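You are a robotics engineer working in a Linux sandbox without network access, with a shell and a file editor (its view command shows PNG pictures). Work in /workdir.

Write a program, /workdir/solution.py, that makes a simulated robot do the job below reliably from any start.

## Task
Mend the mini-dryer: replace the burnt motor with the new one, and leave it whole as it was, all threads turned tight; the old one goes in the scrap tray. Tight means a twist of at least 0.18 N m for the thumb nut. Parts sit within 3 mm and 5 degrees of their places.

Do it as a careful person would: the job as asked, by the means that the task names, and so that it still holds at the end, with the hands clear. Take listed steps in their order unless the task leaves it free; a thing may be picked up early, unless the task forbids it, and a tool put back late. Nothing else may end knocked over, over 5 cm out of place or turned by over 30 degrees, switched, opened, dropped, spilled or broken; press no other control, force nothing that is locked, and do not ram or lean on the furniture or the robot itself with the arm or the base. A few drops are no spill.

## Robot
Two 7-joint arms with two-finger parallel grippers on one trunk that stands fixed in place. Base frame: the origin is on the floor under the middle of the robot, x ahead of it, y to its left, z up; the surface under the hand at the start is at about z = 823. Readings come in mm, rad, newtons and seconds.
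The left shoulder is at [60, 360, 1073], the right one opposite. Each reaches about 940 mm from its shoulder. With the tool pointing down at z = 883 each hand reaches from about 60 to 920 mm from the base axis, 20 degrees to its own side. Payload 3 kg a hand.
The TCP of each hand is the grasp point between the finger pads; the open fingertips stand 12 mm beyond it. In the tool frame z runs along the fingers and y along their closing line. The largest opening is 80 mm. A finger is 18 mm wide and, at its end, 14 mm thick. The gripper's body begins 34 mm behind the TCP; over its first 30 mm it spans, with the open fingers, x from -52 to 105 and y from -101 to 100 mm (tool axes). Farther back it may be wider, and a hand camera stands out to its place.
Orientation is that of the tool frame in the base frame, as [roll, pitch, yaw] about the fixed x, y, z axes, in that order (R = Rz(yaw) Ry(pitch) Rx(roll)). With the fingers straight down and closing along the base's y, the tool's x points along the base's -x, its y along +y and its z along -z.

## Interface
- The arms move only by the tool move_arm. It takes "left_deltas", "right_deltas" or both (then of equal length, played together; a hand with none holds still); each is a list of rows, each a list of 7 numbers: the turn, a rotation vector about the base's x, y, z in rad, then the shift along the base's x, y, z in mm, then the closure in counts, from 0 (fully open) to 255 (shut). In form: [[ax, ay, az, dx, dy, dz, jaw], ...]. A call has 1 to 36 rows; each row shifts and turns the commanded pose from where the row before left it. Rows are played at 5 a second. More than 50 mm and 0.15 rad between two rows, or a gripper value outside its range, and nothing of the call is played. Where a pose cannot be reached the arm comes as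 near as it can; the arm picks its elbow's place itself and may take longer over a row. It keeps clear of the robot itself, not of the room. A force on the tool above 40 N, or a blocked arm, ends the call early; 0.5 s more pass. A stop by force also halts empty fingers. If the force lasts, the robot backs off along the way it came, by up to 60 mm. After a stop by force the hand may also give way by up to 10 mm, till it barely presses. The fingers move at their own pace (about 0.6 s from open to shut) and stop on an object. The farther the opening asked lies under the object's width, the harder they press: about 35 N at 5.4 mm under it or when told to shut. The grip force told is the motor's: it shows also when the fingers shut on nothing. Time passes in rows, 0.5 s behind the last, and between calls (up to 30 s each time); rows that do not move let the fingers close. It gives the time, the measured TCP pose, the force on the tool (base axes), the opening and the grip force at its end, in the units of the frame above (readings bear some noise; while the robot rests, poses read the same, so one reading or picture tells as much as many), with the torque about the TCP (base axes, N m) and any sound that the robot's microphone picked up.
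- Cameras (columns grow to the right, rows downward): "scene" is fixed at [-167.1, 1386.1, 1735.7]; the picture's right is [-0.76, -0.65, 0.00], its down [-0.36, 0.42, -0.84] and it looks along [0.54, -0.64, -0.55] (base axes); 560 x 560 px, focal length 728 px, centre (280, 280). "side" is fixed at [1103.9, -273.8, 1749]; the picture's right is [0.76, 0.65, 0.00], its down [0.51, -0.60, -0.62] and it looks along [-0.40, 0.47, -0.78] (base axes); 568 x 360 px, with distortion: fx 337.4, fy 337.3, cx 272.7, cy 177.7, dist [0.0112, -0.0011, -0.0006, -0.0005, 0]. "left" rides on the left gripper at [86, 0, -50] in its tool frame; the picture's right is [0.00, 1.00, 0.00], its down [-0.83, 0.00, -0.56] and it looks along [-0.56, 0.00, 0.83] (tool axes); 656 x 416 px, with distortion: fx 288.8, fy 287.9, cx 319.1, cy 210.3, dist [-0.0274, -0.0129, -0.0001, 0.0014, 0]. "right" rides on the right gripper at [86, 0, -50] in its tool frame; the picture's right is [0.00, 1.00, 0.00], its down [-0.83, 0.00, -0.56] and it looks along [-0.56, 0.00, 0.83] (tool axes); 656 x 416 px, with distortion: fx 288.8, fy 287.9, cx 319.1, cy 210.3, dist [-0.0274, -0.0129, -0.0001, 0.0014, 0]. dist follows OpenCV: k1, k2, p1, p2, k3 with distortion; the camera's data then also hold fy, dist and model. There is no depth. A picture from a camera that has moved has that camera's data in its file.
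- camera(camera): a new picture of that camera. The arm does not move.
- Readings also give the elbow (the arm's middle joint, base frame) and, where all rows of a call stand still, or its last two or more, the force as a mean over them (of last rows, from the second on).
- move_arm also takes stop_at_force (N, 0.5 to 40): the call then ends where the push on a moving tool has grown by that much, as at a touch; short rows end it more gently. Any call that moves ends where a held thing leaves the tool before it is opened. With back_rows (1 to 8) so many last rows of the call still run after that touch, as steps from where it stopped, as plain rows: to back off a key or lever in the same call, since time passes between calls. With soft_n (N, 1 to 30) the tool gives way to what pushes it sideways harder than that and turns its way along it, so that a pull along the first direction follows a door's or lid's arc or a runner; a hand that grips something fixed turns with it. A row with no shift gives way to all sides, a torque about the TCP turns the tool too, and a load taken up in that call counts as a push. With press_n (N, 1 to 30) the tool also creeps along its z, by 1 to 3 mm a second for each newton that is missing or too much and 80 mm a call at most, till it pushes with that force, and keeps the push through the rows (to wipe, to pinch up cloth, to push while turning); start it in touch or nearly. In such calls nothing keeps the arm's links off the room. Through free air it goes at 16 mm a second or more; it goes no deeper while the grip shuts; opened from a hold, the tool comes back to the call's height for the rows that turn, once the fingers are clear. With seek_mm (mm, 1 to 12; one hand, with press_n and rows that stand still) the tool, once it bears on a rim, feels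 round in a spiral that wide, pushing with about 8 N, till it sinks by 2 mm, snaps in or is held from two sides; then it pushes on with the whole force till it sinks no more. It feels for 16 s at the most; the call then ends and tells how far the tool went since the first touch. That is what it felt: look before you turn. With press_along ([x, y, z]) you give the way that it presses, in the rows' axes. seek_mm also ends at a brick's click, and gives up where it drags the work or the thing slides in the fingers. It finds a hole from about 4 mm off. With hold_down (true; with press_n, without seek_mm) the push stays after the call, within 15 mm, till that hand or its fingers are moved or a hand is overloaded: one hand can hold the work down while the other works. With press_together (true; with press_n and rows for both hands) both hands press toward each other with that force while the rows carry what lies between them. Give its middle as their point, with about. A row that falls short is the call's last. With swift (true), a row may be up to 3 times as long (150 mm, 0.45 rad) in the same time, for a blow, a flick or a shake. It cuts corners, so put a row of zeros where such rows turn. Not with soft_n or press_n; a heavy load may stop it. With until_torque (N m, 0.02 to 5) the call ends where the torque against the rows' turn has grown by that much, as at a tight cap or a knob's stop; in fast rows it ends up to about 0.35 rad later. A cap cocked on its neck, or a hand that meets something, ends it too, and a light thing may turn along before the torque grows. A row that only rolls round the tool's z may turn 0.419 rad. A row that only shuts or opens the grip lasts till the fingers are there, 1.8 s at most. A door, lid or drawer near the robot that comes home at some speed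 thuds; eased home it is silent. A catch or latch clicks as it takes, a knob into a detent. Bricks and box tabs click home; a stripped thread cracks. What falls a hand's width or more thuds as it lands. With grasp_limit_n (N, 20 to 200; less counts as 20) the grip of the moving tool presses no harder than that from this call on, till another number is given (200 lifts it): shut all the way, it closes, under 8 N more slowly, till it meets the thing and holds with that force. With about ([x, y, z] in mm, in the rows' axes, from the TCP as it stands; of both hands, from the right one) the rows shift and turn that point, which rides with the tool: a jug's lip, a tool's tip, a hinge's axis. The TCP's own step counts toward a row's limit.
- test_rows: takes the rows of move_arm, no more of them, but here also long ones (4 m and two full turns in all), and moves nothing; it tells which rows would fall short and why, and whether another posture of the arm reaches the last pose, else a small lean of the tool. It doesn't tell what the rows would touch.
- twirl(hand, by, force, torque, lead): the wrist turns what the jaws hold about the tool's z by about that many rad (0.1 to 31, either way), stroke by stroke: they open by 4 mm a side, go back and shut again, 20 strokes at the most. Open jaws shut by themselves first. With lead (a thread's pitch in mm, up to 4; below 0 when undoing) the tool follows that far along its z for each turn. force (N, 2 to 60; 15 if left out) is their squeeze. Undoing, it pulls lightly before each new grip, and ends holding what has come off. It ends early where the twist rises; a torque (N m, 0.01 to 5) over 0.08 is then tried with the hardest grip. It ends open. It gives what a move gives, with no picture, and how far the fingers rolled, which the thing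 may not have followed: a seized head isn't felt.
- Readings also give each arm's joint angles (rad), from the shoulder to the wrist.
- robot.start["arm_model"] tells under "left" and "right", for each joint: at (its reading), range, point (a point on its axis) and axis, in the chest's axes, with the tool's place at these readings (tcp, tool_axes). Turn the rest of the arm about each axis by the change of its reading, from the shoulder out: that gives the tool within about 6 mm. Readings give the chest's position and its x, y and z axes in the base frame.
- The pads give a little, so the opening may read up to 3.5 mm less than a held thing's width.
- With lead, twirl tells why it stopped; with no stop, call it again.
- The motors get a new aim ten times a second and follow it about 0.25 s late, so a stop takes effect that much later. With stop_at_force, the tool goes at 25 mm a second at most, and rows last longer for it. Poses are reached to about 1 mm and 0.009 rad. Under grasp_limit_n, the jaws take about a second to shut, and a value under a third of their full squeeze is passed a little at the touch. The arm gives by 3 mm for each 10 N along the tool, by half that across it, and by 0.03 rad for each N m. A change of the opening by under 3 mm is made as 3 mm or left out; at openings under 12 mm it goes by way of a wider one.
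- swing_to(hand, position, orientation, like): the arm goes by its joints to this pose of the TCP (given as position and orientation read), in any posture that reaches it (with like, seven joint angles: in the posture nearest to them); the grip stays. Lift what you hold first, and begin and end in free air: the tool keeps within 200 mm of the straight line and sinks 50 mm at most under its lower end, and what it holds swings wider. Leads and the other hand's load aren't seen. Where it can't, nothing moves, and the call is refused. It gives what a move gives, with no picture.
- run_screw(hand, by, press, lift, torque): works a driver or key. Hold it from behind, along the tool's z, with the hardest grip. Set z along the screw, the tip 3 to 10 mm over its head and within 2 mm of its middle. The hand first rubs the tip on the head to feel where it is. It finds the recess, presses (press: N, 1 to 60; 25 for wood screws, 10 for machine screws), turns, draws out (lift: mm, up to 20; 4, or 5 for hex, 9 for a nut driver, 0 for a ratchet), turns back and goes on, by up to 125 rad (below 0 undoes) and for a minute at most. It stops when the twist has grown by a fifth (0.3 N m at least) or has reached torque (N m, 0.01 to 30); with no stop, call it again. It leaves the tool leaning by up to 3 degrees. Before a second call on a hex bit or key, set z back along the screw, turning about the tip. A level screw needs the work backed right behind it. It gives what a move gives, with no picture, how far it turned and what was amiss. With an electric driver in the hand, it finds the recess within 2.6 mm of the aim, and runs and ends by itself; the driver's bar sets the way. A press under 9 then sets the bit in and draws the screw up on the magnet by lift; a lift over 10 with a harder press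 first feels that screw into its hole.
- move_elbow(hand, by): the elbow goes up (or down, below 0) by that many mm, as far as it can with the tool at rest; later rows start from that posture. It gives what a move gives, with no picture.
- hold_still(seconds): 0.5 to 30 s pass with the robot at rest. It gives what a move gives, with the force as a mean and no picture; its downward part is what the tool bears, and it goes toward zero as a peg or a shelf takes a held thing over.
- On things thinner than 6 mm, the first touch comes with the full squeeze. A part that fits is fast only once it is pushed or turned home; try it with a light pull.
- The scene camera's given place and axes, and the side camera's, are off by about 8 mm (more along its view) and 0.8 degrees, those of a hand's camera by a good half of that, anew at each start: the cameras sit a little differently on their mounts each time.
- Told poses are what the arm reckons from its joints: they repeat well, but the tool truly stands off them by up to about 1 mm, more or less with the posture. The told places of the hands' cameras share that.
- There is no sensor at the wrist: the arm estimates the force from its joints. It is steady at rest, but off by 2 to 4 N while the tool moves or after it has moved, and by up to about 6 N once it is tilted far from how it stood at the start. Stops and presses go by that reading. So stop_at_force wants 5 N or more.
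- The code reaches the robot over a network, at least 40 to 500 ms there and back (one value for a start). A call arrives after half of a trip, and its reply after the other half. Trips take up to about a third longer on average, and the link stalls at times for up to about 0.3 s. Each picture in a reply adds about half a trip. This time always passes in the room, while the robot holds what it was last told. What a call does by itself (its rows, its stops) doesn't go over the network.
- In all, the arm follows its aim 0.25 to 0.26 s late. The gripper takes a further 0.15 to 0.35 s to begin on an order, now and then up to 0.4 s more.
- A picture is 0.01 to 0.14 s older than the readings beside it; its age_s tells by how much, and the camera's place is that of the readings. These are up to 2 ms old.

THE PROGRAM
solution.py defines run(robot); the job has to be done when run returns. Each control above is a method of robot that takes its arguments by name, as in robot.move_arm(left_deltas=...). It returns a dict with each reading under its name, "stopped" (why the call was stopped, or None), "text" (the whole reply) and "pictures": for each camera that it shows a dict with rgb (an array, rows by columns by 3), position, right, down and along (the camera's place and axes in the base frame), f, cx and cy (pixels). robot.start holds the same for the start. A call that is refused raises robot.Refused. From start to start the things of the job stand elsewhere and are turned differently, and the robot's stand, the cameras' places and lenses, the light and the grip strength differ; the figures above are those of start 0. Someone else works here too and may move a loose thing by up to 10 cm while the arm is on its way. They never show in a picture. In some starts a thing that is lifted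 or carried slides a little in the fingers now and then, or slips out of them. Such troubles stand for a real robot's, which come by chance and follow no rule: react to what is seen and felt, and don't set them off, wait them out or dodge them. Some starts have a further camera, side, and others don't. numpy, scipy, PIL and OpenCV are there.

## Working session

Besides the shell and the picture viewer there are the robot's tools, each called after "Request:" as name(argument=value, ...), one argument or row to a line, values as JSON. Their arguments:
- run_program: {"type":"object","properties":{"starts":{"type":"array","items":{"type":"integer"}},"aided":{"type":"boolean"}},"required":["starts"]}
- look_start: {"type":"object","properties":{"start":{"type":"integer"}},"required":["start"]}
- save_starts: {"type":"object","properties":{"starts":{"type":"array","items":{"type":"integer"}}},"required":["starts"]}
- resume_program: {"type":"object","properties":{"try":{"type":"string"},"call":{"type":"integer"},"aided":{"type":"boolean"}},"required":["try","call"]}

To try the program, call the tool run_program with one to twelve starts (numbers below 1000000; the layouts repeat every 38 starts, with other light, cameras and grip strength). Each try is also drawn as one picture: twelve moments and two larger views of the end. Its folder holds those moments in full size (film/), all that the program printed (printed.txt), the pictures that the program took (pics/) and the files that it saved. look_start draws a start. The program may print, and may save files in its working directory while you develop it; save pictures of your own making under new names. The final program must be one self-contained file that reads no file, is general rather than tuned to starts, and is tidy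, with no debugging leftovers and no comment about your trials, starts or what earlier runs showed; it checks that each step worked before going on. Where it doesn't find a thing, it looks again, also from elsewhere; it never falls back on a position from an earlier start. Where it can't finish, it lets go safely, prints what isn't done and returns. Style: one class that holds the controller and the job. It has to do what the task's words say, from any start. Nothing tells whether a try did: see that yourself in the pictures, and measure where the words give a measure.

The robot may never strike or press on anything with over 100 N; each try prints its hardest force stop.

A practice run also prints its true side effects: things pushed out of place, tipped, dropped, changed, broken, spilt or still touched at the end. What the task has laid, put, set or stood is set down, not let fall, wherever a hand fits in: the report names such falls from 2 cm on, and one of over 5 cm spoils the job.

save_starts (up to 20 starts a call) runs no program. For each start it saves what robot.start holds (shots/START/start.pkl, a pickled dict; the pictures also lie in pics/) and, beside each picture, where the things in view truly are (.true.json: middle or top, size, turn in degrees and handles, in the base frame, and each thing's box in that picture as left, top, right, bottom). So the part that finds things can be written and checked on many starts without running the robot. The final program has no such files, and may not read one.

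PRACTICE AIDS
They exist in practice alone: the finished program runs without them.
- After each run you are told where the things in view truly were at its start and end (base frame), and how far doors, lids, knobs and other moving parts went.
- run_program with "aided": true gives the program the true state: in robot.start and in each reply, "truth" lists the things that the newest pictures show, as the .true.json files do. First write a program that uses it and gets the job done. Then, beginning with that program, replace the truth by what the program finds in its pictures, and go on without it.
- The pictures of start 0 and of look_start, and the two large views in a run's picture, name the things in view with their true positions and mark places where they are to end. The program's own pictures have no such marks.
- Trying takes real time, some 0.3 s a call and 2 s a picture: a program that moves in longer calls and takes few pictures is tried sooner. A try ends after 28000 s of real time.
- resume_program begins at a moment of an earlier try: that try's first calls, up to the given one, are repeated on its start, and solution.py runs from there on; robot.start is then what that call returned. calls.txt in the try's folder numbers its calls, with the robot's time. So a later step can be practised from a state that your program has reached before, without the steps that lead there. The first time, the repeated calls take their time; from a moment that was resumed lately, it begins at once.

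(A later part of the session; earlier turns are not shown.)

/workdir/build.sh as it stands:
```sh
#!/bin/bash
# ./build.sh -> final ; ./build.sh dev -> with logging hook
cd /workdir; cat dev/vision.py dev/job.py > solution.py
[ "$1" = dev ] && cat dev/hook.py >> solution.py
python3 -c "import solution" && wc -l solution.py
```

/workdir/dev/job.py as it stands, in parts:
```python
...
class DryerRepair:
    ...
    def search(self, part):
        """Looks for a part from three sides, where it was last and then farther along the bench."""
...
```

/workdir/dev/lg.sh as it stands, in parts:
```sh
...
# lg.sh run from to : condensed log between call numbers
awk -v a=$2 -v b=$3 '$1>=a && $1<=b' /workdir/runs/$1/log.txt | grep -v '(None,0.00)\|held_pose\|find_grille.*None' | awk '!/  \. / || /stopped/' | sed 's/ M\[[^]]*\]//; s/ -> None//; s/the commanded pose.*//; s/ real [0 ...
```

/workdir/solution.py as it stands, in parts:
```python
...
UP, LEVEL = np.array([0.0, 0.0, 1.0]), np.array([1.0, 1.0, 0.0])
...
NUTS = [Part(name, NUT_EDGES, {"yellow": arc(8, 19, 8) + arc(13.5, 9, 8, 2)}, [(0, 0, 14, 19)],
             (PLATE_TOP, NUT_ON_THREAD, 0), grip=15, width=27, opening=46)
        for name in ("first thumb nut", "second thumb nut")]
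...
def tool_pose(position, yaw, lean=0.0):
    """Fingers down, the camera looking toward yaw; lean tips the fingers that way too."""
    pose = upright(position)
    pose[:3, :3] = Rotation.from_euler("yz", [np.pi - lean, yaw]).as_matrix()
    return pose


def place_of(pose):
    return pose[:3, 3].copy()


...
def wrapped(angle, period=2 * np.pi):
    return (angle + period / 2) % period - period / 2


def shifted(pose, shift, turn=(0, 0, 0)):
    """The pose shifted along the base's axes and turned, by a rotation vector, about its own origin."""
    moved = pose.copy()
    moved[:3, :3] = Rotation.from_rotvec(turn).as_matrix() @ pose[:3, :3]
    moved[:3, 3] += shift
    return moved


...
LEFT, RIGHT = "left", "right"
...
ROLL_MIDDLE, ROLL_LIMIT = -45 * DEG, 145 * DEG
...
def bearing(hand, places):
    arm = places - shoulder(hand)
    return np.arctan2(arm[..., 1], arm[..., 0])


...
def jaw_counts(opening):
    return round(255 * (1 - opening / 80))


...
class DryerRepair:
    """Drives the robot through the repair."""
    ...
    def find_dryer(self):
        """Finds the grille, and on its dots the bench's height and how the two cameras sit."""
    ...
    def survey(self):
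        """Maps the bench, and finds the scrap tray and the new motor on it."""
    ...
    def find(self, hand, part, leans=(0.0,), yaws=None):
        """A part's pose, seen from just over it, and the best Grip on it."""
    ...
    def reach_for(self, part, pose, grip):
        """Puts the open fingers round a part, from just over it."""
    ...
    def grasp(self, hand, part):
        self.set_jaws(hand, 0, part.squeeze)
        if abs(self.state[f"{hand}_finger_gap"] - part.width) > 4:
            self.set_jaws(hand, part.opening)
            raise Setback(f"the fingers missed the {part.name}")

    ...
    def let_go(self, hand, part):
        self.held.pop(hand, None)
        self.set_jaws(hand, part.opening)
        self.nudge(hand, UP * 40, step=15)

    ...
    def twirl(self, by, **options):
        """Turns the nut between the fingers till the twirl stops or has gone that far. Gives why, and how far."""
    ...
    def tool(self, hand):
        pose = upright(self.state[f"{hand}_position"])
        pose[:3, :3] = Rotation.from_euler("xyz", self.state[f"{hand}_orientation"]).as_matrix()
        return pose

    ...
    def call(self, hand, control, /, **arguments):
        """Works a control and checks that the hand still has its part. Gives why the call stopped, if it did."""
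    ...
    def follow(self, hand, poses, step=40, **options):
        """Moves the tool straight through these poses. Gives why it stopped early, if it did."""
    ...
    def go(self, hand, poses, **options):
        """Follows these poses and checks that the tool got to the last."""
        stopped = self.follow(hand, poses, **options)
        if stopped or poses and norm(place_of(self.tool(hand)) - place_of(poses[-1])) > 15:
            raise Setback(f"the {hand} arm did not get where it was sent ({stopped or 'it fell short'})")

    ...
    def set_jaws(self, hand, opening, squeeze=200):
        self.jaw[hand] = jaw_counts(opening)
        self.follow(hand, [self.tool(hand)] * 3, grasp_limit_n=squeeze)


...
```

Request:
run_program(
  starts=[77,85,79,15],
  aided=true,
)

```text
start 77: the program ran to its end; ended at 1468 s after 574 calls; force stops 0; side effects: none; picture: runs/020_start77/film.png
truly, at the start (base frame, mm): dryer housing middle [735.0, 198.0, 876.0], turned -80.0 degrees; new motor middle [751.0, 428.0, 855.0], turned -153.0 degrees; intake grille middle [743.0, 167.0, 934.0], turned -80.0 degrees; thumb nut middle [729.0, 239.0, 937.0], turned -80.0 degrees; thumb nut middle [756.0, 94.0, 937.0], turned -80.0 degrees; scrap tray top [760.0, -139.0, 815.0], turned -55.0 degrees; magenta tub middle [785.0, -348.0, 888.0], turned -89.0 degrees; dog toothbrush middle [660.0, -456.0, 893.0], turned -103.0 degrees; clear jar middle [670.0, -460.0, 897.0], turned -99.0 degrees; scrap tray middle [760.0, -139.0, 826.0], turned -55.0 degrees
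truly, at the end (base frame, mm): dryer housing middle [727.0, 179.0, 876.0], turned -76.0 degrees; new motor middle [751.0, 428.0, 855.0], turned -153.0 degrees; intake grille middle [737.0, 148.0, 934.0], turned -76.0 degrees; thumb nut middle [719.0, 220.0, 937.0], turned -93.0 degrees; thumb nut middle [755.0, 77.0, 937.0], turned -92.0 degrees; scrap tray top [760.0, -139.0, 815.0], turned -55.0 degrees; dog toothbrush middle [660.0, -456.0, 893.0], turned -103.0 degrees; chip reader button middle [950.0, 57.0, 841.0], slid to -0.0 (shut 0.0, open 4.0); bow dish middle [948.0, 235.0, 829.0], turned -89.0 degrees; clear jar middle [670.0, -460.0, 897.0], turned -99.0 degrees; red spatula middle [678.0, -568.0, 864.0], turned -99.0 degrees; pink tub middle [675.0, -568.0, 863.0], turned -99.0 degrees; chip reader middle [951.0, -25.0, 824.0], turned -89.0 degrees; spare part board middle [773.0, 432.0, 817.0], turned -107.0 degrees; scrap tray middle [760.0, -139.0, 826.0], turned -55.0 degrees; magenta tub middle [785.0, -348.0, 888.0], turned -89.0 degrees
truly, parts that move: slicker release button slides from 0 (shut) to 4 (open) mm: -0 at the start, -0 to -0 on the way, -0 at the end; chip reader button slides from 0 (shut) to 4 (open) mm: -0 at the start, -0 to -0 on the way, -0 at the end; ribbon drawer slides from 0 (shut) to 328 (open) mm: 0 at the start, 0 to 0 on the way, 0 at the end; nail grinder switch turns from 0 (shut) to 50 (open) degrees: -0 at the start, -0 to -0 on the way, -0 at the end
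first thumb nut 200 [-0.11, -0.1, -0.16, -0.15, -0.13, -0.1, 0.2, -0.02]
first thumb nut 200 [-0.01, 0.05, -0.02, -0.11, 0.03, -0.12, 0.17, -0.11]
first thumb nut 26 [-0.02, 0.26, -0.03, -0.01, -0.07, 0.23, 0.21, -0.06]
first thumb nut 26 [0.1, 0.16, 0.21, -0.08, 0.25, 0.18, 0.32]
second thumb nut 200 [0.05, 0.15, -0.02, 0.21, 0.1, 0.24, -0.18, 0.19]
second thumb nut 200 [0.39]
second thumb nut 26 [-0.03, -0.12, 0.1, 0.06, -0.01, 0.25, 0.08, 0.11]
second thumb nut 26 [0.02, -0.01, 0.15, 0.22, 0.2, 0.18, -0.05, 0.21]
calls 574 robot 1467s real 1950s

start 85: the program ran to its end; ended at 1383 s after 572 calls; force stops 0; side effects: none; picture: runs/020_start85/film.png
truly, at the start (base frame, mm): dryer housing middle [766.0, 93.0, 878.0], turned -103.0 degrees; new motor middle [726.0, 437.0, 857.0], turned -73.0 degrees; intake grille middle [761.0, 61.0, 936.0], turned -103.0 degrees; thumb nut middle [777.0, 133.0, 939.0], turned -103.0 degrees; thumb nut middle [744.0, -12.0, 939.0], turned -103.0 degrees; scrap tray top [727.0, -221.0, 817.0], turned -67.0 degrees; magenta tub middle [769.0, -406.0, 891.0], turned -91.0 degrees; scrap tray middle [727.0, -221.0, 828.0], turned -67.0 degrees; dog toothbrush middle [642.0, -511.0, 895.0], turned -104.0 degrees; clear jar middle [652.0, -515.0, 899.0], turned -101.0 degrees; spare part board middle [733.0, 417.0, 819.0], turned -113.0 degrees
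truly, at the end (base frame, mm): dryer housing middle [760.0, 93.0, 878.0], turned -101.0 degrees; new motor middle [726.0, 437.0, 857.0], turned -73.0 degrees; intake grille middle [755.0, 60.0, 936.0], turned -101.0 degrees; thumb nut middle [770.0, 133.0, 939.0], turned -101.0 degrees; thumb nut middle [741.0, -12.0, 939.0], turned -103.0 degrees; scrap tray top [727.0, -221.0, 817.0], turned -67.0 degrees; dog toothbrush middle [642.0, -511.0, 895.0], turned -104.0 degrees; chip reader button middle [943.0, -4.0, 843.0], slid to -0.0 (shut 0.0, open 4.0); bow dish middle [944.0, 174.0, 831.0], turned -91.0 degrees; clear jar middle [652.0, -515.0, 899.0], turned -101.0 degrees; chip reader middle [942.0, -85.0, 826.0], turned -91.0 degrees; red spatula middle [658.0, -623.0, 867.0], turned -100.0 degrees; magenta tub middle [769.0, -406.0, 891.0], turned -91.0 degrees; pink tub middle [655.0, -623.0, 865.0], turned -101.0 degrees; scrap tray middle [727.0, -221.0, 828.0], turned -67.0 degrees; ribbon drawer middle [821.0, -94.0, 679.0], slid to 0.0 (shut 0.0, open 328.0)
truly, parts that move: chip reader button slides from 0 (shut) to 4 (open) mm: -0 at the start, -0 to -0 on the way, -0 at the end; slicker release button slides from 0 (shut) to 4 (open) mm: -0 at the start, -0 to -0 on the way, -0 at the end; ribbon drawer slides from 0 (shut) to 328 (open) mm: 0 at the start, 0 to 0 on the way, 0 at the end; nail grinder switch turns from 0 (shut) to 50 (open) degrees: -0 at the start, -0 to -0 on the way, -0 at the end; comb drawer slides from 0 (shut) to 328 (open) mm: 0 at the start, 0 to 0 on the way, 0 at the end
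first thumb nut 200 [0.17, 0.26, 0.2, 0.07, 0.1, 0.36]
first thumb nut 200 [0.09, -0.06, -0.27, 0.06, 0.04, 0.18, -0.06, 0.01]
first thumb nut 26 [0.07, 0.17, 0.2, 0.15, 0.06, 0.14, 0.03, 0.15]
first thumb nut 26 [0.09, -0.02, 0.06, 0.05, 0.09, 0.12, -0.03, 0.03]
second thumb nut 200 [-0.01, 0.01, 0.09, -0.06, 0.14, -0.13, -0.06, -0.12]
second thumb nut 200 [0.11, -0.05, -0.01, -0.16, 0.17, -0.11, -0.06, 0.26]
second thumb nut 26 [0.14, 0.18, 0.2, 0.28]
second thumb nut 26 [0.13, 0.0, -0.13, 0.02, 0.14, 0.04, -0.01, 0.03]
calls 572 robot 1383s real 1876s

start 79: the program ran to its end; ended at 1399 s after 579 calls; force stops 0; side effects: none; picture: runs/020_start79/film.png
truly, at the start (base frame, mm): dryer housing middle [681.0, 231.0, 881.0], turned -89.0 degrees; new motor middle [717.0, 455.0, 860.0], turned -75.0 degrees; intake grille middle [683.0, 198.0, 940.0], turned -89.0 degrees; thumb nut middle [683.0, 272.0, 943.0], turned -89.0 degrees; thumb nut middle [684.0, 124.0, 943.0], turned -89.0 degrees; scrap tray top [696.0, -141.0, 820.0], turned -59.0 degrees; scrap tray middle [696.0, -141.0, 831.0], turned -59.0 degrees; magenta tub middle [681.0, -354.0, 894.0], turned -94.0 degrees; dog toothbrush middle [548.0, -452.0, 898.0], turned -107.0 degrees; spare part board middle [717.0, 455.0, 822.0], turned -75.0 degrees; clear jar middle [558.0, -457.0, 902.0], turned -104.0 degrees
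truly, at the end (base frame, mm): dryer housing middle [681.0, 230.0, 881.0], turned -91.0 degrees; new motor middle [717.0, 455.0, 860.0], turned -75.0 degrees; intake grille middle [682.0, 197.0, 940.0], turned -91.0 degrees; thumb nut middle [684.0, 271.0, 943.0], turned -101.0 degrees; thumb nut middle [681.0, 123.0, 943.0], turned -105.0 degrees; scrap tray top [696.0, -141.0, 820.0], turned -59.0 degrees; dog toothbrush middle [548.0, -452.0, 898.0], turned -107.0 degrees; bow dish middle [887.0, 216.0, 834.0], turned -94.0 degrees; clear jar middle [558.0, -457.0, 902.0], turned -104.0 degrees; chip reader button middle [876.0, 38.0, 846.0], slid to -0.0 (shut 0.0, open 4.0); red spatula middle [558.0, -565.0, 870.0], turned -103.0 degrees; magenta tub middle [681.0, -354.0, 894.0], turned -94.0 degrees; spare part board middle [717.0, 455.0, 822.0], turned -75.0 degrees; pink tub middle [555.0, -564.0, 868.0], turned -104.0 degrees; slicker release button middle [909.0, 400.0, 849.0], slid to -0.0 (shut 0.0, open 4.0); chip reader middle [871.0, -43.0, 829.0], turned -94.0 degrees
truly, parts that move: chip reader button slides from 0 (shut) to 4 (open) mm: -0 at the start, -0 to -0 on the way, -0 at the end; slicker release button slides from 0 (shut) to 4 (open) mm: -0 at the start, -0 to -0 on the way, -0 at the end; nail grinder switch turns from 0 (shut) to 50 (open) degrees: -0 at the start, -0 to -0 on the way, -0 at the end; comb drawer slides from 0 (shut) to 328 (open) mm: 0 at the start, 0 to 0 on the way, 0 at the end
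first thumb nut 200 [0.2, 0.11, 0.14, 0.02, -0.1, 0.09, -0.04, 0.0]
first thumb nut 200 [0.06, 0.04, 0.08, -0.06, -0.13, -0.05, 0.07, 0.12]
first thumb nut 26 [0.01, -0.03, 0.18, -0.06, 0.11, 0.34]
first thumb nut 26 [0.08, 0.12, 0.02, 0.02, 0.05, -0.09, 0.26, 0.15]
second thumb nut 200 [0.09, -0.13, 0.13, 0.08, 0.29]
second thumb nut 200 [0.12, 0.17, -0.09, -0.06, 0.03, -0.16, -0.21, 0.02]
second thumb nut 26 [0.01, 0.01, 0.04, 0.02, 0.03, 0.02, 0.14, 0.13]
second thumb nut 26 [0.01, 0.15, -0.01, 0.08, 0.07, -0.1, -0.1, -0.07]
calls 579 robot 1399s real 1927s

start 15: the program ran to its end; ended at 1349 s after 635 calls; force stops 0; side effects: none; picture: runs/020_start15/film.png
truly, at the start (base frame, mm): dryer housing middle [780.0, 221.0, 879.0], turned -90.0 degrees; new motor middle [692.0, 393.0, 858.0], turned 102.0 degrees; intake grille middle [782.0, 189.0, 938.0], turned -90.0 degrees; thumb nut middle [782.0, 263.0, 941.0], turned -90.0 degrees; thumb nut middle [783.0, 115.0, 941.0], turned -90.0 degrees; scrap tray top [726.0, -185.0, 818.0], turned -76.0 degrees; scrap tray middle [726.0, -185.0, 829.0], turned -76.0 degrees
truly, at the end (base frame, mm): dryer housing middle [778.0, 217.0, 879.0], turned -91.0 degrees; new motor middle [692.0, 393.0, 858.0], turned 102.0 degrees; intake grille middle [779.0, 184.0, 938.0], turned -91.0 degrees; thumb nut middle [781.0, 258.0, 941.0], turned -102.0 degrees; thumb nut middle [777.0, 110.0, 941.0], turned -96.0 degrees; scrap tray top [726.0, -185.0, 818.0], turned -76.0 degrees; bow dish middle [927.0, 177.0, 832.0], turned -90.0 degrees; dog toothbrush middle [627.0, -509.0, 896.0], turned -104.0 degrees; clear jar middle [636.0, -513.0, 900.0], turned -100.0 degrees; chip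 reader button middle [926.0, -1.0, 845.0], slid to -0.0 (shut 0.0, open 4.0); slicker release button middle [939.0, 362.0, 847.0], slid to -0.0 (shut 0.0, open 4.0); slicker brush middle [939.0, 423.0, 830.0], turned -90.0 degrees; spare part board middle [684.0, 418.0, 820.0], turned -98.0 degrees; red spatula middle [642.0, -621.0, 868.0], turned -100.0 degrees; magenta tub middle [753.0, -403.0, 892.0], turned -90.0 degrees; pink tub middle [640.0, -621.0, 867.0], turned -100.0 degrees
truly, parts that move: chip reader button slides from 0 (shut) to 4 (open) mm: -0 at the start, -0 to -0 on the way, -0 at the end; slicker release button slides from 0 (shut) to 4 (open) mm: -0 at the start, -0 to -0 on the way, -0 at the end; nail grinder switch turns from 0 (shut) to 50 (open) degrees: -0 at the start, -0 to -0 on the way, -0 at the end; comb drawer slides from 0 (shut) to 328 (open) mm: 0 at the start, 0 to 0 on the way, 0 at the end
first thumb nut 200 [0.18, -0.02, 0.16, 0.23, 0.07, 0.01, 0.23, 0.05]
first thumb nut 200 [0.1, 0.26, 0.09, -0.02, 0.14, 0.18, 0.16, 0.21]
first thumb nut 26 [0.02, -0.03, 0.15, 0.1, 0.2, 0.08, 0.13, 0.24]
first thumb nut 26 [0.08, 0.03, 0.14, 0.22, -0.08, 0.07, 0.12, 0.0]
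second thumb nut 200 [0.15, -0.08, 0.23, -0.08, -0.09, 0.07, 0.04, -0.02]
second thumb nut 200 [0.12, 0.12, -0.08, -0.01, 0.11, -0.07, 0.19, -0.13]
second thumb nut 26 [0.12, 0.02, 0.01, 0.15, 0.12, 0.14, 0.18, 0.01]
second thumb nut 26 [0.06, 0.01, -0.03, 0.07, 0.24, 0.18, -0.08, 0.03]
calls 635 robot 1348s real 1840s
```

```bash
cd /workdir && awk '/twirl\(/{c++} c>=2' runs/020_start77/log.txt | head -70 | sed 's/ q\[[^]]*, / q7 /; s/the commanded pose.*//' | cut -c1-200
```

```text
137 284s twirl(2.80) -> (,2.79)
139 289s   . move_arm l p[729.5, 239.1, 943.7] F[-1.9, -0.8, 1.1] M[0.0, -0.19, -0.01] gap 27.2 42.8 q7 -0.8] 
140 297s   . move_arm l p[729.4, 239.2, 943.5] F[-3.5, 0.4, 2.0] M[-0.11, -0.01, -0.01] gap 27.2 42.3 q7 -1.8] stopped in row 29 (left hand): the torque grew by the amount asked; 
142 300s   . hold_still l p[729.3, 239.3, 943.4] F[-0.9, -0.6, 0.7] M[-0.02, -0.44, 0.03] gap 27.2 42.5 q7 -1.8] 
143 302s   . move_arm l p[729.3, 239.3, 943.4] F[-1.4, -0.2, 0.8] M[0.03, -0.06, 0.13] gap 46.3 0.1 q7 -1.8] 
144 304s   . hold_still l p[729.2, 239.3, 943.4] F[-1.3, -0.3, 0.7] M[0.05, -0.05, 0.14] gap 46.3 0.0 q7 -1.8] 
144 304s STROKE -0.11
146 308s   . move_arm l p[729.1, 239.3, 943.4] F[-1.2, -1.6, 0.6] M[0.26, -0.13, 0.05] gap 26.1 43.0 q7 -0.8] 
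147 310s   . move_arm l p[729.1, 239.4, 943.4] F[1.3, 0.6, 0.6] M[0.21, -0.15, 0.01] gap 26.1 43.0 q7 -0.8] stopped in row 3 (left hand): the torque grew by the amount asked; 
149 313s   . hold_still l p[729.2, 239.4, 943.4] F[-1.2, 1.0, 1.6] M[-0.13, 0.09, -0.26] gap 26.1 43.4 q7 -0.8] 
150 314s   . move_arm l p[729.1, 239.4, 943.4] F[0.1, 0.7, 0.2] M[-0.06, 0.1, -0.16] gap 46.1 0.1 q7 -0.8] 
151 316s   . hold_still l p[729.1, 239.4, 943.4] F[-0.1, 0.9, 0.3] M[-0.08, 0.1, -0.16] gap 46.1 0.1 q7 -0.8] 
151 316s STROKE -0.10
153 320s   . move_arm l p[729.1, 239.4, 943.4] F[-1.4, -0.7, 2.0] M[-0.05, -0.05, -0.28] gap 26.1 42.6 q7 -0.8] 
154 321s   . move_arm l p[729.1, 239.4, 943.4] F[-0.6, -0.4, 1.3] M[0.12, -0.08, -0.05] gap 26.1 43.0 q7 -0.8] stopped in row 3 (left hand): the torque grew by the amount asked; 
156 324s   . hold_still l p[729.1, 239.4, 943.4] F[-0.2, -0.4, 1.1] M[-0.31, 0.43, -0.07] gap 26.1 43.2 q7 -0.8] 
157 326s   . move_arm l p[729.1, 239.4, 943.4] F[0.5, -1.1, -0.1] M[-0.02, 0.09, 0.09] gap 46.1 0.2 q7 -0.8] 
158 328s   . hold_still l p[729.1, 239.4, 943.4] F[0.7, -0.8, -0.2] M[-0.06, 0.1, 0.09] gap 46.1 0.0 q7 -0.8] 
158 328s STROKE -0.16
160 331s   . move_arm l p[729.1, 239.5, 943.4] F[-0.8, -0.3, 3.0] M[-0.26, 0.16, -0.23] gap 26.3 43.0 q7 -0.8] 
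161 333s   . move_arm l p[729.1, 239.5, 943.4] F[0.2, -0.5, 0.3] M[0.26, -0.32, -0.13] gap 26.3 43.1 q7 -0.8] stopped in row 2 (left hand): the torque grew by the amount asked; 
163 336s   . hold_still l p[729.1, 239.5, 943.4] F[-0.5, -0.5, 2.6] M[-0.02, 0.07, -0.12] gap 26.3 42.6 q7 -0.8] 
164 338s   . move_arm l p[729.0, 239.5, 943.3] F[1.4, -0.7, 1.4] M[0.09, 0.14, 0.02] gap 46.3 0.1 q7 -0.8] 
165 340s   . hold_still l p[729.1, 239.5, 943.3] F[1.4, -0.6, 1.4] M[0.09, 0.15, 0.03] gap 46.3 0.0 q7 -0.8] 
165 340s STROKE -0.15
167 343s   . move_arm l p[728.9, 239.6, 943.2] F[0.7, -0.7, 0.6] M[0.08, -0.29, 0.27] gap 26.5 43.1 q7 -0.8] 
168 344s   . move_arm l p[728.9, 239.6, 943.2] F[1.2, -0.4, 0.4] M[0.18, 0.05, 0.11] gap 26.5 42.9 q7 -0.8] stopped in row 2 (left hand): the torque grew by the amount asked; 
170 347s   . hold_still l p[728.9, 239.7, 943.2] F[-1.5, -0.6, 2.4] M[-0.22, 0.29, -0.12] gap 26.5 43.1 q7 -0.8] 
171 349s   . move_arm l p[728.9, 239.7, 943.2] F[-0.6, -1.1, 1.1] M[-0.08, 0.04, 0.01] gap 46.4 0.0 q7 -0.8] 
172 351s   . hold_still l p[728.9, 239.7, 943.2] F[-0.5, -0.9, 1.1] M[-0.09, 0.05, 0.01] gap 46.4 0.1 q7 -0.8] 
172 351s STROKE -0.13
174 354s   . move_arm l p[728.8, 239.7, 943.2] F[-1.5, -0.8, 2.4] M[-0.06, 0.2, -0.16] gap 26.6 42.7 q7 -0.8] 
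175 356s   . move_arm l p[728.8, 239.9, 943.2] F[-0.9, -1.4, 0.8] M[-0.04, 0.2, -0.02] gap 26.3 42.9 q7 -0.9] stopped in row 3 (left hand): the torque grew by the amount asked; 
177 359s   . hold_still l p[728.8, 239.9, 943.2] F[-0.4, -0.9, 1.3] M[-0.03, 0.3, -0.05] gap 26.3 43.0 q7 -0.9] 
178 361s   . move_arm l p[728.8, 240.0, 943.1] F[-0.2, -1.5, 0.1] M[0.18, -0.04, 0.06] gap 46.3 0.0 q7 -0.9] 
179 363s   . hold_still l p[728.8, 240.0, 943.2] F[-0.3, -1.6, 0.3] M[0.19, -0.04, 0.05] gap 46.3 0.1 q7 -0.9] 
179 363s STROKE -0.10
181 366s   . move_arm l p[728.7, 240.0, 943.1] F[0.5, 0.0, -0.2] M[0.05, 0.05, 0.17] gap 26.6 42.8 q7 -0.8] 
182 368s   . move_arm l p[728.6, 240.1, 943.1] F[1.3, 0.8, 1.0] M[-0.17, 0.31, 0.16] gap 26.5 43.4 q7 -0.8] stopped in row 2 (left hand): the torque grew by the amount asked; 
184 371s   . hold_still l p[728.6, 240.2, 943.1] F[1.3, 0.1, 2.0] M[-0.15, 0.22, 0.23] gap 26.5 42.9 q7 -0.8] 
185 373s   . move_arm l p[728.6, 240.2, 943.0] F[0.6, -0.2, 2.2] M[-0.12, 0.08, 0.02] gap 46.4 0.0 q7 -0.8] 
186 375s   . hold_still l p[728.6, 240.2, 943.1] F[0.4, 0.0, 1.9] M[-0.14, 0.06, 0.03] gap 46.4 0.0 q7 -0.8] 
186 375s STROKE 0.20
188 378s   . move_arm l p[728.6, 240.2, 943.1] F[0.6, -1.1, 0.7] M[0.05, -0.19, 0.07] gap 26.6 43.2 q7 -0.8] 
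189 379s   . move_arm l p[728.6, 240.2, 943.0] F[-1.3, 0.1, 1.3] M[0.12, -0.52, -0.08] gap 26.5 43.3 q7 -0.8] stopped in row 2 (left hand): the torque grew by the amount asked; 
191 382s   . hold_still l p[728.6, 240.3, 943.0] F[-2.4, 0.6, 1.7] M[-0.1, -0.08, 0.02] gap 26.5 43.6 q7 -0.8] 
192 384s   . move_arm l p[728.6, 240.3, 942.9] F[-1.4, 0.0, 0.6] M[0.03, -0.28, 0.05] gap 46.4 0.1 q7 -0.8] 
193 386s   . hold_still l p[728.6, 240.3, 943.0] F[-1.4, -0.1, 0.5] M[0.04, -0.27, 0.04] gap 46.4 0.1 q7 -0.8] 
193 386s STROKE -0.02
194 420s   . twirl l p[729.2, 239.2, 943.8] F[0.2, 0.1, 2.0] M[0.02, 0.05, -0.15] gap 41.8 0.0 q7 0.9] fingers rolled: -4.992 | strokes: 4
194 420s twirl(-5.00) -> (,4.99)
195 430s   . twirl l p[729.1, 239.4, 943.4] F[-0.1, 1.4, 0.8] M[-0.33, 0.11, -0.02] gap 41.6 0.0 q7 -2.6] fingers rolled: 3.787 | strokes: 2
195 430s twirl(3.79) -> (,3.79)
197 436s   . move_arm l p[729.0, 239.2, 943.7] F[-2.4, 1.7, 1.9] M[-0.12, -0.07, -0.05] gap 27.2 42.9 q7 -0.7] 
198 445s   . move_arm l p[728.7, 239.4, 943.5] F[-1.4, 0.6, -1.2] M[-0.4, -0.34, -0.14] gap 27.2 43.2 q7 -1.8] stopped in row 31 (left hand): the torque grew by the amount asked; 
200 448s   . hold_still l p[728.6, 239.4, 943.4] F[-0.2, 0.5, -0.6] M[-0.4, -0.47, 0.0] gap 27.2 43.5 q7 -1.9] 
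201 450s   . move_arm l p[728.6, 239.4, 943.4] F[-1.0, 0.4, -0.5] M[-0.22, -0.18, 0.0] gap 46.1 0.1 q7 -1.9] 
202 452s   . hold_still l p[728.6, 239.4, 943.4] F[-1.1, 0.3, -0.6] M[-0.21, -0.18, 0.01] gap 46.1 0.1 q7 -1.9] 
202 452s STROKE -0.01
204 457s   . move_arm l p[728.9, 239.6, 943.5] F[-2.0, -0.7, 0.8] M[-0.29, 0.15, -0.19] gap 26.5 43.0 q7 -0.7] 
205 459s   . move_arm l p[729.0, 239.6, 943.5] F[-0.2, -0.4, 0.0] M[0.15, -0.29, 0.03] gap 26.3 43.0 q7 -0.8] stopped in row 3 (left hand): the torque grew by the amount asked; 
207 462s   . hold_still l p[729.1, 239.4, 943.3] F[-2.5, -1.4, 0.9] M[0.24, -0.83, -0.03] gap 26.3 42.6 q7 -0.9] 
208 464s   . move_arm l p[729.1, 239.4, 943.4] F[-1.9, -0.5, 0.8] M[0.01, -0.4, -0.08] gap 46.3 0.0 q7 -0.9] 
209 466s   . hold_still l p[729.0, 239.5, 943.3] F[-2.0, -0.4, 1.0] M[0.0, -0.4, -0.08] gap 46.3 0.2 q7 -0.9] 
209 466s STROKE 0.05
211 470s   . move_arm l p[728.9, 239.6, 943.2] F[-0.6, -1.8, 0.5] M[0.21, -0.37, -0.06] gap 26.6 43.0 q7 -0.7] 
212 471s   . move_arm l p[728.9, 239.7, 943.2] F[1.1, 0.2, 0.5] M[-0.1, 0.07, -0.08] gap 26.6 43.2 q7 -0.7] stopped in row 2 (left hand): the torque grew by the amount asked; 
214 474s   . hold_still l p[728.9, 239.7, 943.2] F[-1.6, 1.1, 1.6] M[-0.39, 0.23, -0.09] gap 26.5 42.7 q7 -0.8] 
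215 476s   . move_arm l p[728.9, 239.7, 943.1] F[-0.8, 0.2, 0.5] M[-0.2, 0.01, -0.07] gap 46.4 0.0 q7 -0.8] 
216 478s   . hold_still l p[728.9, 239.7, 943.2] F[-1.0, 0.5, 0.5] M[-0.22, -0.02, -0.07] gap 46.4 0.0 q7 -0.8] 
```

```bash
cd /workdir && python3 - <<'E'
import re,glob
for d in sorted(glob.glob('runs/020*')):
    print(d); cur=None; last='-'
    for l in open(d+'/log.txt'):
        if re.search(r's twirl\([0-9]',l):
            if cur is not None: print(' ',g,cur)
            cur=[l.split('->')[1].strip()]
        m=re.search(r'gap \S+ (\S+) .*stopped in row (\d+)',l)
        if m: last=int(m.group(2)); g=m.group(1)
        if 'STROKE' in l: cur.append(last); last='-'
    print(' ',g,cur)
E
```

```text
runs/020_start15
  33.4 ['(,2.79)', 34, 2, 11, 2, 10, 2, 3, 9]
  33.0 ['(,3.79)', 32, 2, 3, 2, 2, 2, 2, 2]
  25.3 ['(,4.80)', 18, 3, 3, 14, 15, 2, 2, 2]
  25.8 ['(,5.79)', 28, 2, 16, 2, 4, 2, 2, 2]
  32.8 ['(,2.79)', 32, 3, 3, 3, 3, 4, 5, 2]
  32.7 ['(,3.79)', 28, 3, 6, 2, 3, 4, 4, 3]
  26.1 ['(,4.80)', 32, 3, 3, 13, 2, 2, 3, 3]
  24.7 ['(,5.79)', 11, 2, 7, 5, 4, 4, 4, 3]
runs/020_start77
  43.3 ['(,2.79)', 29, 3, 3, 2, 2, 3, 2, 2]
  42.8 ['(,3.79)', 31, 3, 2, 3, 2, 6, 2, 2]
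  24.5 ['(,4.80)', 7, 20, 3, 3, 2, 8, 5, 3]
  23.0 ['(,5.79)', 23, 3, 4, 3, 3, 14, 13]
  43.0 ['(,2.79)', 25, 7, 2, 2, 2, 2, 2, 8]
  43.1 ['(,3.79)', 25]
  24.8 ['(,4.80)', 22, 13, 3, 2, 2, 2, 2, 2]
  24.3 ['(,5.79)', 19, 4, 20, 3, 4, 2, 3, 3]
runs/020_start79
  38.9 ['(,2.79)', 30, 3, 4, 4, 2, 2, 3, 2]
  38.7 ['(,3.79)', 31, 5, 3, 3, 3, 3, 2, 2]
  22.6 ['(,4.80)', 10, 17, 13, 5, 2, 15]
  20.4 ['(,5.79)', 24, 3, 4, 3, 3, 5, 14, 11]
  38.4 ['(,2.79)', 31, 3, 6, 3, 16]
  37.7 ['(,3.79)', 20, 6, 3, 3, 3, 3, 3, 4]
  20.3 ['(,4.80)', 25, 3, 8, 3, 3, 5, 5, 5]
  21.0 ['(,5.79)', 17, 22, 3, 7, '-', 2, 3, 7]
runs/020_start85
  36.3 ['(,2.79)', 33, 16, 2, 3, 2, 2]
  36.9 ['(,3.79)', 11, 3, 3, 3, 2, 3, 14, 2]
  21.6 ['(,4.80)', 24, 14, 15, 15, 3, 12, 3, 3]
  21.9 ['(,5.79)', 16, 3, 9, 5, 5, 4, 10, 9]
  36.8 ['(,2.79)', 19, 12, 10, 3, 3, 6, 3, 3]
  37.6 ['(,3.79)', 25, 2, 3, 3, 9, 6, 2, 11]
  22.9 ['(,4.80)', 23, 7, 3, 8]
  23.7 ['(,5.79)', 27, 3, 2, 3, 3, 2, 3, 2]
```

```bash
cd /workdir && cat > dev/exp_tight.py <<'E'

def _run(self):
    self.find_dryer(); self.survey()
    nut=NUTS[0]
    def ang():
        tr=self.robot.camera(camera='left')['truth']; p=place_of(self.tool(LEFT))
        n=min((t for t in tr if 'nut' in t['name']),key=lambda t:norm(t['centre']-p)); h=[t for t in tr if 'grille' in t['name']][0]
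        return int(wrapped(h['yaw']-n['yaw'],360))
    M=lambda:self.state['left_moment'][2]
    self.reach_for(nut,*self.find(LEFT,nut))
    print('start',ang())
    self.twirl(-0.7); print('loosened',ang())
    for k,sq in enumerate((20,20,26,200,200)):
        out=[]
        for rep in range(3):
            place = place_of(self.tool(LEFT)); self.jaw[LEFT] = jaw_counts(nut.opening)
            self.go(LEFT, [tool_pose(place, bearing(LEFT, place) + ROLL_MIDDLE+(rep-1)*1.5)])
            self.grasp(LEFT, nut._replace(squeeze=sq))
            self.follow(LEFT, [shifted(self.tool(LEFT), 0, -0.4*(row + 1)/(10 if k<4 else 3) * UP) for row in range(10 if k<4 else 3)])
            m=[M()]; g=self.state['left_finger_force']
            self.call(LEFT,'hold_still',seconds=1); m.append(M())
            self.set_jaws(LEFT,46); m.append(M())
            out.append(f'{g:.0f}N {m} {ang()}')
        print(sq,*out,sep=' | ')
    for tq in (0.18,0.27,0.36):
        out=[]
        for rep in range(3):
            self.twirl(-1.5); a=ang(); s,r=self.twirl(4,torque=tq); out.append(f'{a} {s[-12:]} {r:.2f} {ang()}')
        print(tq,*out,sep=' | ')
    self.let_go(LEFT,nut)
DryerRepair.run=_run
E
./build.sh dev && cat dev/exp_tight.py >> solution.py && python3 -c "import solution"
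```

```text
1499 solution.py
```

Request:
run_program(
  starts=[77,85,15],
  aided=true,
)

```text
start 77: the program ran to its end; ended at 823 s after 268 calls; force stops 0; side effects: none; picture: runs/021_start77/film.png
truly, at the start (base frame, mm): dryer housing middle [735.0, 198.0, 876.0], turned -80.0 degrees; new motor middle [751.0, 428.0, 855.0], turned -153.0 degrees; intake grille middle [743.0, 167.0, 934.0], turned -80.0 degrees; thumb nut middle [729.0, 239.0, 937.0], turned -80.0 degrees; thumb nut middle [756.0, 94.0, 937.0], turned -80.0 degrees; scrap tray top [760.0, -139.0, 815.0], turned -55.0 degrees; magenta tub middle [785.0, -348.0, 888.0], turned -89.0 degrees; dog toothbrush middle [660.0, -456.0, 893.0], turned -103.0 degrees; clear jar middle [670.0, -460.0, 897.0], turned -99.0 degrees; scrap tray middle [760.0, -139.0, 826.0], turned -55.0 degrees
truly, at the end (base frame, mm): dryer housing middle [734.0, 201.0, 876.0], turned -79.0 degrees; new motor middle [751.0, 428.0, 855.0], turned -153.0 degrees; intake grille middle [742.0, 169.0, 934.0], turned -79.0 degrees; thumb nut middle [729.0, 242.0, 937.0], turned -90.0 degrees; thumb nut middle [756.0, 96.0, 937.0], turned -79.0 degrees; scrap tray top [760.0, -139.0, 815.0], turned -55.0 degrees; spare part board middle [773.0, 432.0, 817.0], turned -107.0 degrees; bow dish middle [948.0, 235.0, 829.0], turned -89.0 degrees; dog toothbrush middle [660.0, -456.0, 893.0], turned -103.0 degrees; clear jar middle [670.0, -460.0, 897.0], turned -99.0 degrees; chip reader button middle [950.0, 57.0, 841.0], slid to -0.0 (shut 0.0, open 4.0); slicker release button middle [957.0, 420.0, 843.0], slid to -0.0 (shut 0.0, open 4.0); red spatula middle [678.0, -568.0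, 864.0], turned -99.0 degrees; pink tub middle [675.0, -568.0, 863.0], turned -99.0 degrees; slicker brush middle [956.0, 481.0, 827.0], turned -89.0 degrees; magenta tub middle [785.0, -348.0, 888.0], turned -89.0 degrees
truly, parts that move: slicker release button slides from 0 (shut) to 4 (open) mm: -0 at the start, -0 to -0 on the way, -0 at the end; chip reader button slides from 0 (shut) to 4 (open) mm: -0 at the start, -0 to -0 on the way, -0 at the end; ribbon drawer slides from 0 (shut) to 328 (open) mm: 0 at the start, 0 to 0 on the way, 0 at the end; nail grinder switch turns from 0 (shut) to 50 (open) degrees: -0 at the start, -0 to -0 on the way, -0 at the end
start 0
loosened -41
20 | 17N [-0.16, -0.16, -0.14] -19 | 16N [0.07, -0.11, -0.04] 2 | 23N [0.42, 0.14, 0.05] 15
20 | 17N [0.03, 0.03, -0.1] 15 | 18N [0.25, 0.11, -0.02] 15 | 19N [0.13, 0.35, -0.06] 15
26 | 23N [0.29, 0.19, -0.04] 16 | 25N [0.28, 0.1, 0.05] 16 | 26N [-0.03, -0.17, -0.13] 17
200 | 43N [0.44, 0.29, 0.07] 18 | 43N [0.32, 0.13, -0.01] 18 | 42N [0.46, 0.32, 0.02] 20
200 | 43N [0.18, 0.07, -0.18] 19 | 43N [0.06, -0.09, -0.23] 20 | 44N [0.25, -0.07, -0.08] 21
0.18 | -49 ue asked for 0.73 1 | -85 ue asked for 1.10 5 | -81 ue asked for 1.12 3
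0.27 | -83 ue asked for 1.52 7 | -79 ue asked for 1.50 9 | -74 ue asked for 1.71 9
0.36 | -77 ue asked for 1.50 11 | -57 ue asked for 1.06 13 | -70 ue asked for 2.51 11
calls 268 robot 823s real 931s

start 85: the program ran to its end; ended at 776 s after 265 calls; force stops 0; side effects: none; picture: runs/021_start85/film.png
truly, at the start (base frame, mm): dryer housing middle [766.0, 93.0, 878.0], turned -103.0 degrees; new motor middle [726.0, 437.0, 857.0], turned -73.0 degrees; intake grille middle [761.0, 61.0, 936.0], turned -103.0 degrees; thumb nut middle [777.0, 133.0, 939.0], turned -103.0 degrees; thumb nut middle [744.0, -12.0, 939.0], turned -103.0 degrees; scrap tray top [727.0, -221.0, 817.0], turned -67.0 degrees; magenta tub middle [769.0, -406.0, 891.0], turned -91.0 degrees; scrap tray middle [727.0, -221.0, 828.0], turned -67.0 degrees; dog toothbrush middle [642.0, -511.0, 895.0], turned -104.0 degrees; clear jar middle [652.0, -515.0, 899.0], turned -101.0 degrees; spare part board middle [733.0, 417.0, 819.0], turned -113.0 degrees
truly, at the end (base frame, mm): dryer housing middle [767.0, 95.0, 878.0], turned -105.0 degrees; new motor middle [726.0, 437.0, 857.0], turned -73.0 degrees; intake grille middle [761.0, 63.0, 936.0], turned -105.0 degrees; thumb nut middle [779.0, 135.0, 939.0], turned -113.0 degrees; thumb nut middle [742.0, -8.0, 939.0], turned -104.0 degrees; scrap tray top [727.0, -221.0, 817.0], turned -67.0 degrees; bow dish middle [944.0, 174.0, 831.0], turned -91.0 degrees; chip reader button middle [943.0, -4.0, 843.0], slid to -0.0 (shut 0.0, open 4.0); dog toothbrush middle [642.0, -511.0, 895.0], turned -104.0 degrees; clear jar middle [652.0, -515.0, 899.0], turned -101.0 degrees; chip reader middle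 [942.0, -85.0, 826.0], turned -91.0 degrees; slicker release button middle [956.0, 359.0, 845.0], slid to -0.0 (shut 0.0, open 4.0); spare part board middle [733.0, 417.0, 819.0], turned -113.0 degrees; red spatula middle [658.0, -623.0, 867.0], turned -100.0 degrees; magenta tub middle [769.0, -406.0, 891.0], turned -91.0 degrees; slicker brush middle [957.0, 420.0, 829.0], turned -91.0 degrees
truly, parts that move: chip reader button slides from 0 (shut) to 4 (open) mm: -0 at the start, -0 to -0 on the way, -0 at the end; slicker release button slides from 0 (shut) to 4 (open) mm: -0 at the start, -0 to -0 on the way, -0 at the end; ribbon drawer slides from 0 (shut) to 328 (open) mm: 0 at the start, 0 to 0 on the way, 0 at the end; nail grinder switch turns from 0 (shut) to 50 (open) degrees: -0 at the start, -0 to -0 on the way, -0 at the end; comb drawer slides from 0 (shut) to 328 (open) mm: 0 at the start, 0 to 0 on the way, 0 at the end
start 0
loosened -45
20 | 18N [-0.03, -0.06, -0.06] -22 | 18N [0.16, 0.08, 0.03] -2 | 18N [0.15, -0.04, 0.0] 3
20 | 18N [0.01, 0.03, -0.03] 3 | 17N [0.02, -0.14, -0.13] 3 | 18N [0.09, 0.08, -0.11] 3
26 | 20N [0.08, -0.05, -0.12] 4 | 22N [0.05, -0.08, -0.03] 4 | 20N [-0.06, -0.3, -0.28] 4
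200 | 37N [-0.05, -0.09, -0.15] 12 | 38N [0.25, 0.03, 0.01] 13 | 37N [0.11, 0.09, -0.09] 13
200 | 37N [0.11, -0.15, -0.19] 16 | 37N [0.15, -0.04, 0.1] 16 | 36N [0.29, 0.19, 0.14] 16
0.18 | -69 ue asked for 1.52 8 | -79 ue asked for 1.12 6 | -80 ue asked for 1.12 0
0.27 | -86 ue asked for 1.52 8 | -77  4.00 24 | -32 ue asked for 0.37 6
0.36 | -81 ue asked for 1.48 13 | -63 ue asked for 3.77 17 | -69 ue asked for 1.83 8
calls 265 robot 776s real 919s

start 15: the program ran to its end; ended at 704 s after 267 calls; force stops 0; side effects: none; picture: runs/021_start15/film.png
truly, at the start (base frame, mm): dryer housing middle [780.0, 221.0, 879.0], turned -90.0 degrees; new motor middle [692.0, 393.0, 858.0], turned 102.0 degrees; intake grille middle [782.0, 189.0, 938.0], turned -90.0 degrees; thumb nut middle [782.0, 263.0, 941.0], turned -90.0 degrees; thumb nut middle [783.0, 115.0, 941.0], turned -90.0 degrees; scrap tray top [726.0, -185.0, 818.0], turned -76.0 degrees; scrap tray middle [726.0, -185.0, 829.0], turned -76.0 degrees
truly, at the end (base frame, mm): dryer housing middle [781.0, 226.0, 879.0], turned -88.0 degrees; new motor middle [692.0, 393.0, 858.0], turned 102.0 degrees; intake grille middle [784.0, 194.0, 938.0], turned -88.0 degrees; thumb nut middle [781.0, 268.0, 941.0], turned -105.0 degrees; thumb nut middle [786.0, 120.0, 941.0], turned -88.0 degrees; scrap tray top [726.0, -185.0, 818.0], turned -76.0 degrees; slicker release button middle [939.0, 362.0, 847.0], slid to -0.0 (shut 0.0, open 4.0); bow dish middle [927.0, 177.0, 832.0], turned -90.0 degrees; spare part board middle [684.0, 418.0, 820.0], turned -98.0 degrees; slicker brush middle [939.0, 423.0, 830.0], turned -90.0 degrees; dog toothbrush middle [627.0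, -509.0, 896.0], turned -104.0 degrees; clear jar middle [636.0, -513.0, 900.0], turned -100.0 degrees; nail grinder switch middle [1068.0, 224.0, 856.0], turned to -0.0 degrees (shut 0.0, open 50.0); nail grinder middle [1067.0, 217.0, 832.0], turned -90.0 degrees; red spatula middle [642.0, -621.0, 868.0], turned -100.0 degrees; magenta tub middle [753.0, -403.0, 892.0], turned -90.0 degrees
truly, parts that move: chip reader button slides from 0 (shut) to 4 (open) mm: -0 at the start, -0 to -0 on the way, -0 at the end; slicker release button slides from 0 (shut) to 4 (open) mm: -0 at the start, -0 to -0 on the way, -0 at the end; nail grinder switch turns from 0 (shut) to 50 (open) degrees: -0 at the start, -0 to -0 on the way, -0 at the end; comb drawer slides from 0 (shut) to 328 (open) mm: 0 at the start, 0 to 0 on the way, 0 at the end
start 0
loosened -40
20 | 18N [-0.09, -0.11, -0.11] -18 | 20N [0.12, -0.09, -0.13] 4 | 20N [0.13, 0.08, -0.08] 6
20 | 17N [0.25, 0.08, 0.03] 7 | 18N [0.07, -0.12, -0.11] 8 | 19N [0.2, 0.11, 0.0] 8
26 | 23N [0.27, 0.19, 0.03] 8 | 24N [0.26, -0.04, 0.01] 9 | 23N [0.17, 0.27, 0.08] 9
200 | 32N [0.26, 0.12, -0.01] 11 | 33N [0.14, 0.05, -0.2] 11 | 33N [0.22, 0.13, -0.05] 12
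200 | 33N [0.12, 0.07, -0.05] 15 | 33N [0.07, -0.1, -0.12] 15 | 33N [0.23, 0.06, -0.02] 15
0.18 | -70 ue asked for 1.50 6 | -79 ue asked for 1.10 3 | -84 ue asked for 1.12 -1
0.27 | -87 ue asked for 1.76 4 | -83 ue asked for 1.50 13 | -46 ue asked for 0.73 6
0.36 | -73 ue asked for 1.52 9 | -77 ue asked for 1.52 13 | -72 ue asked for 1.85 17
calls 267 robot 704s real 854s
```

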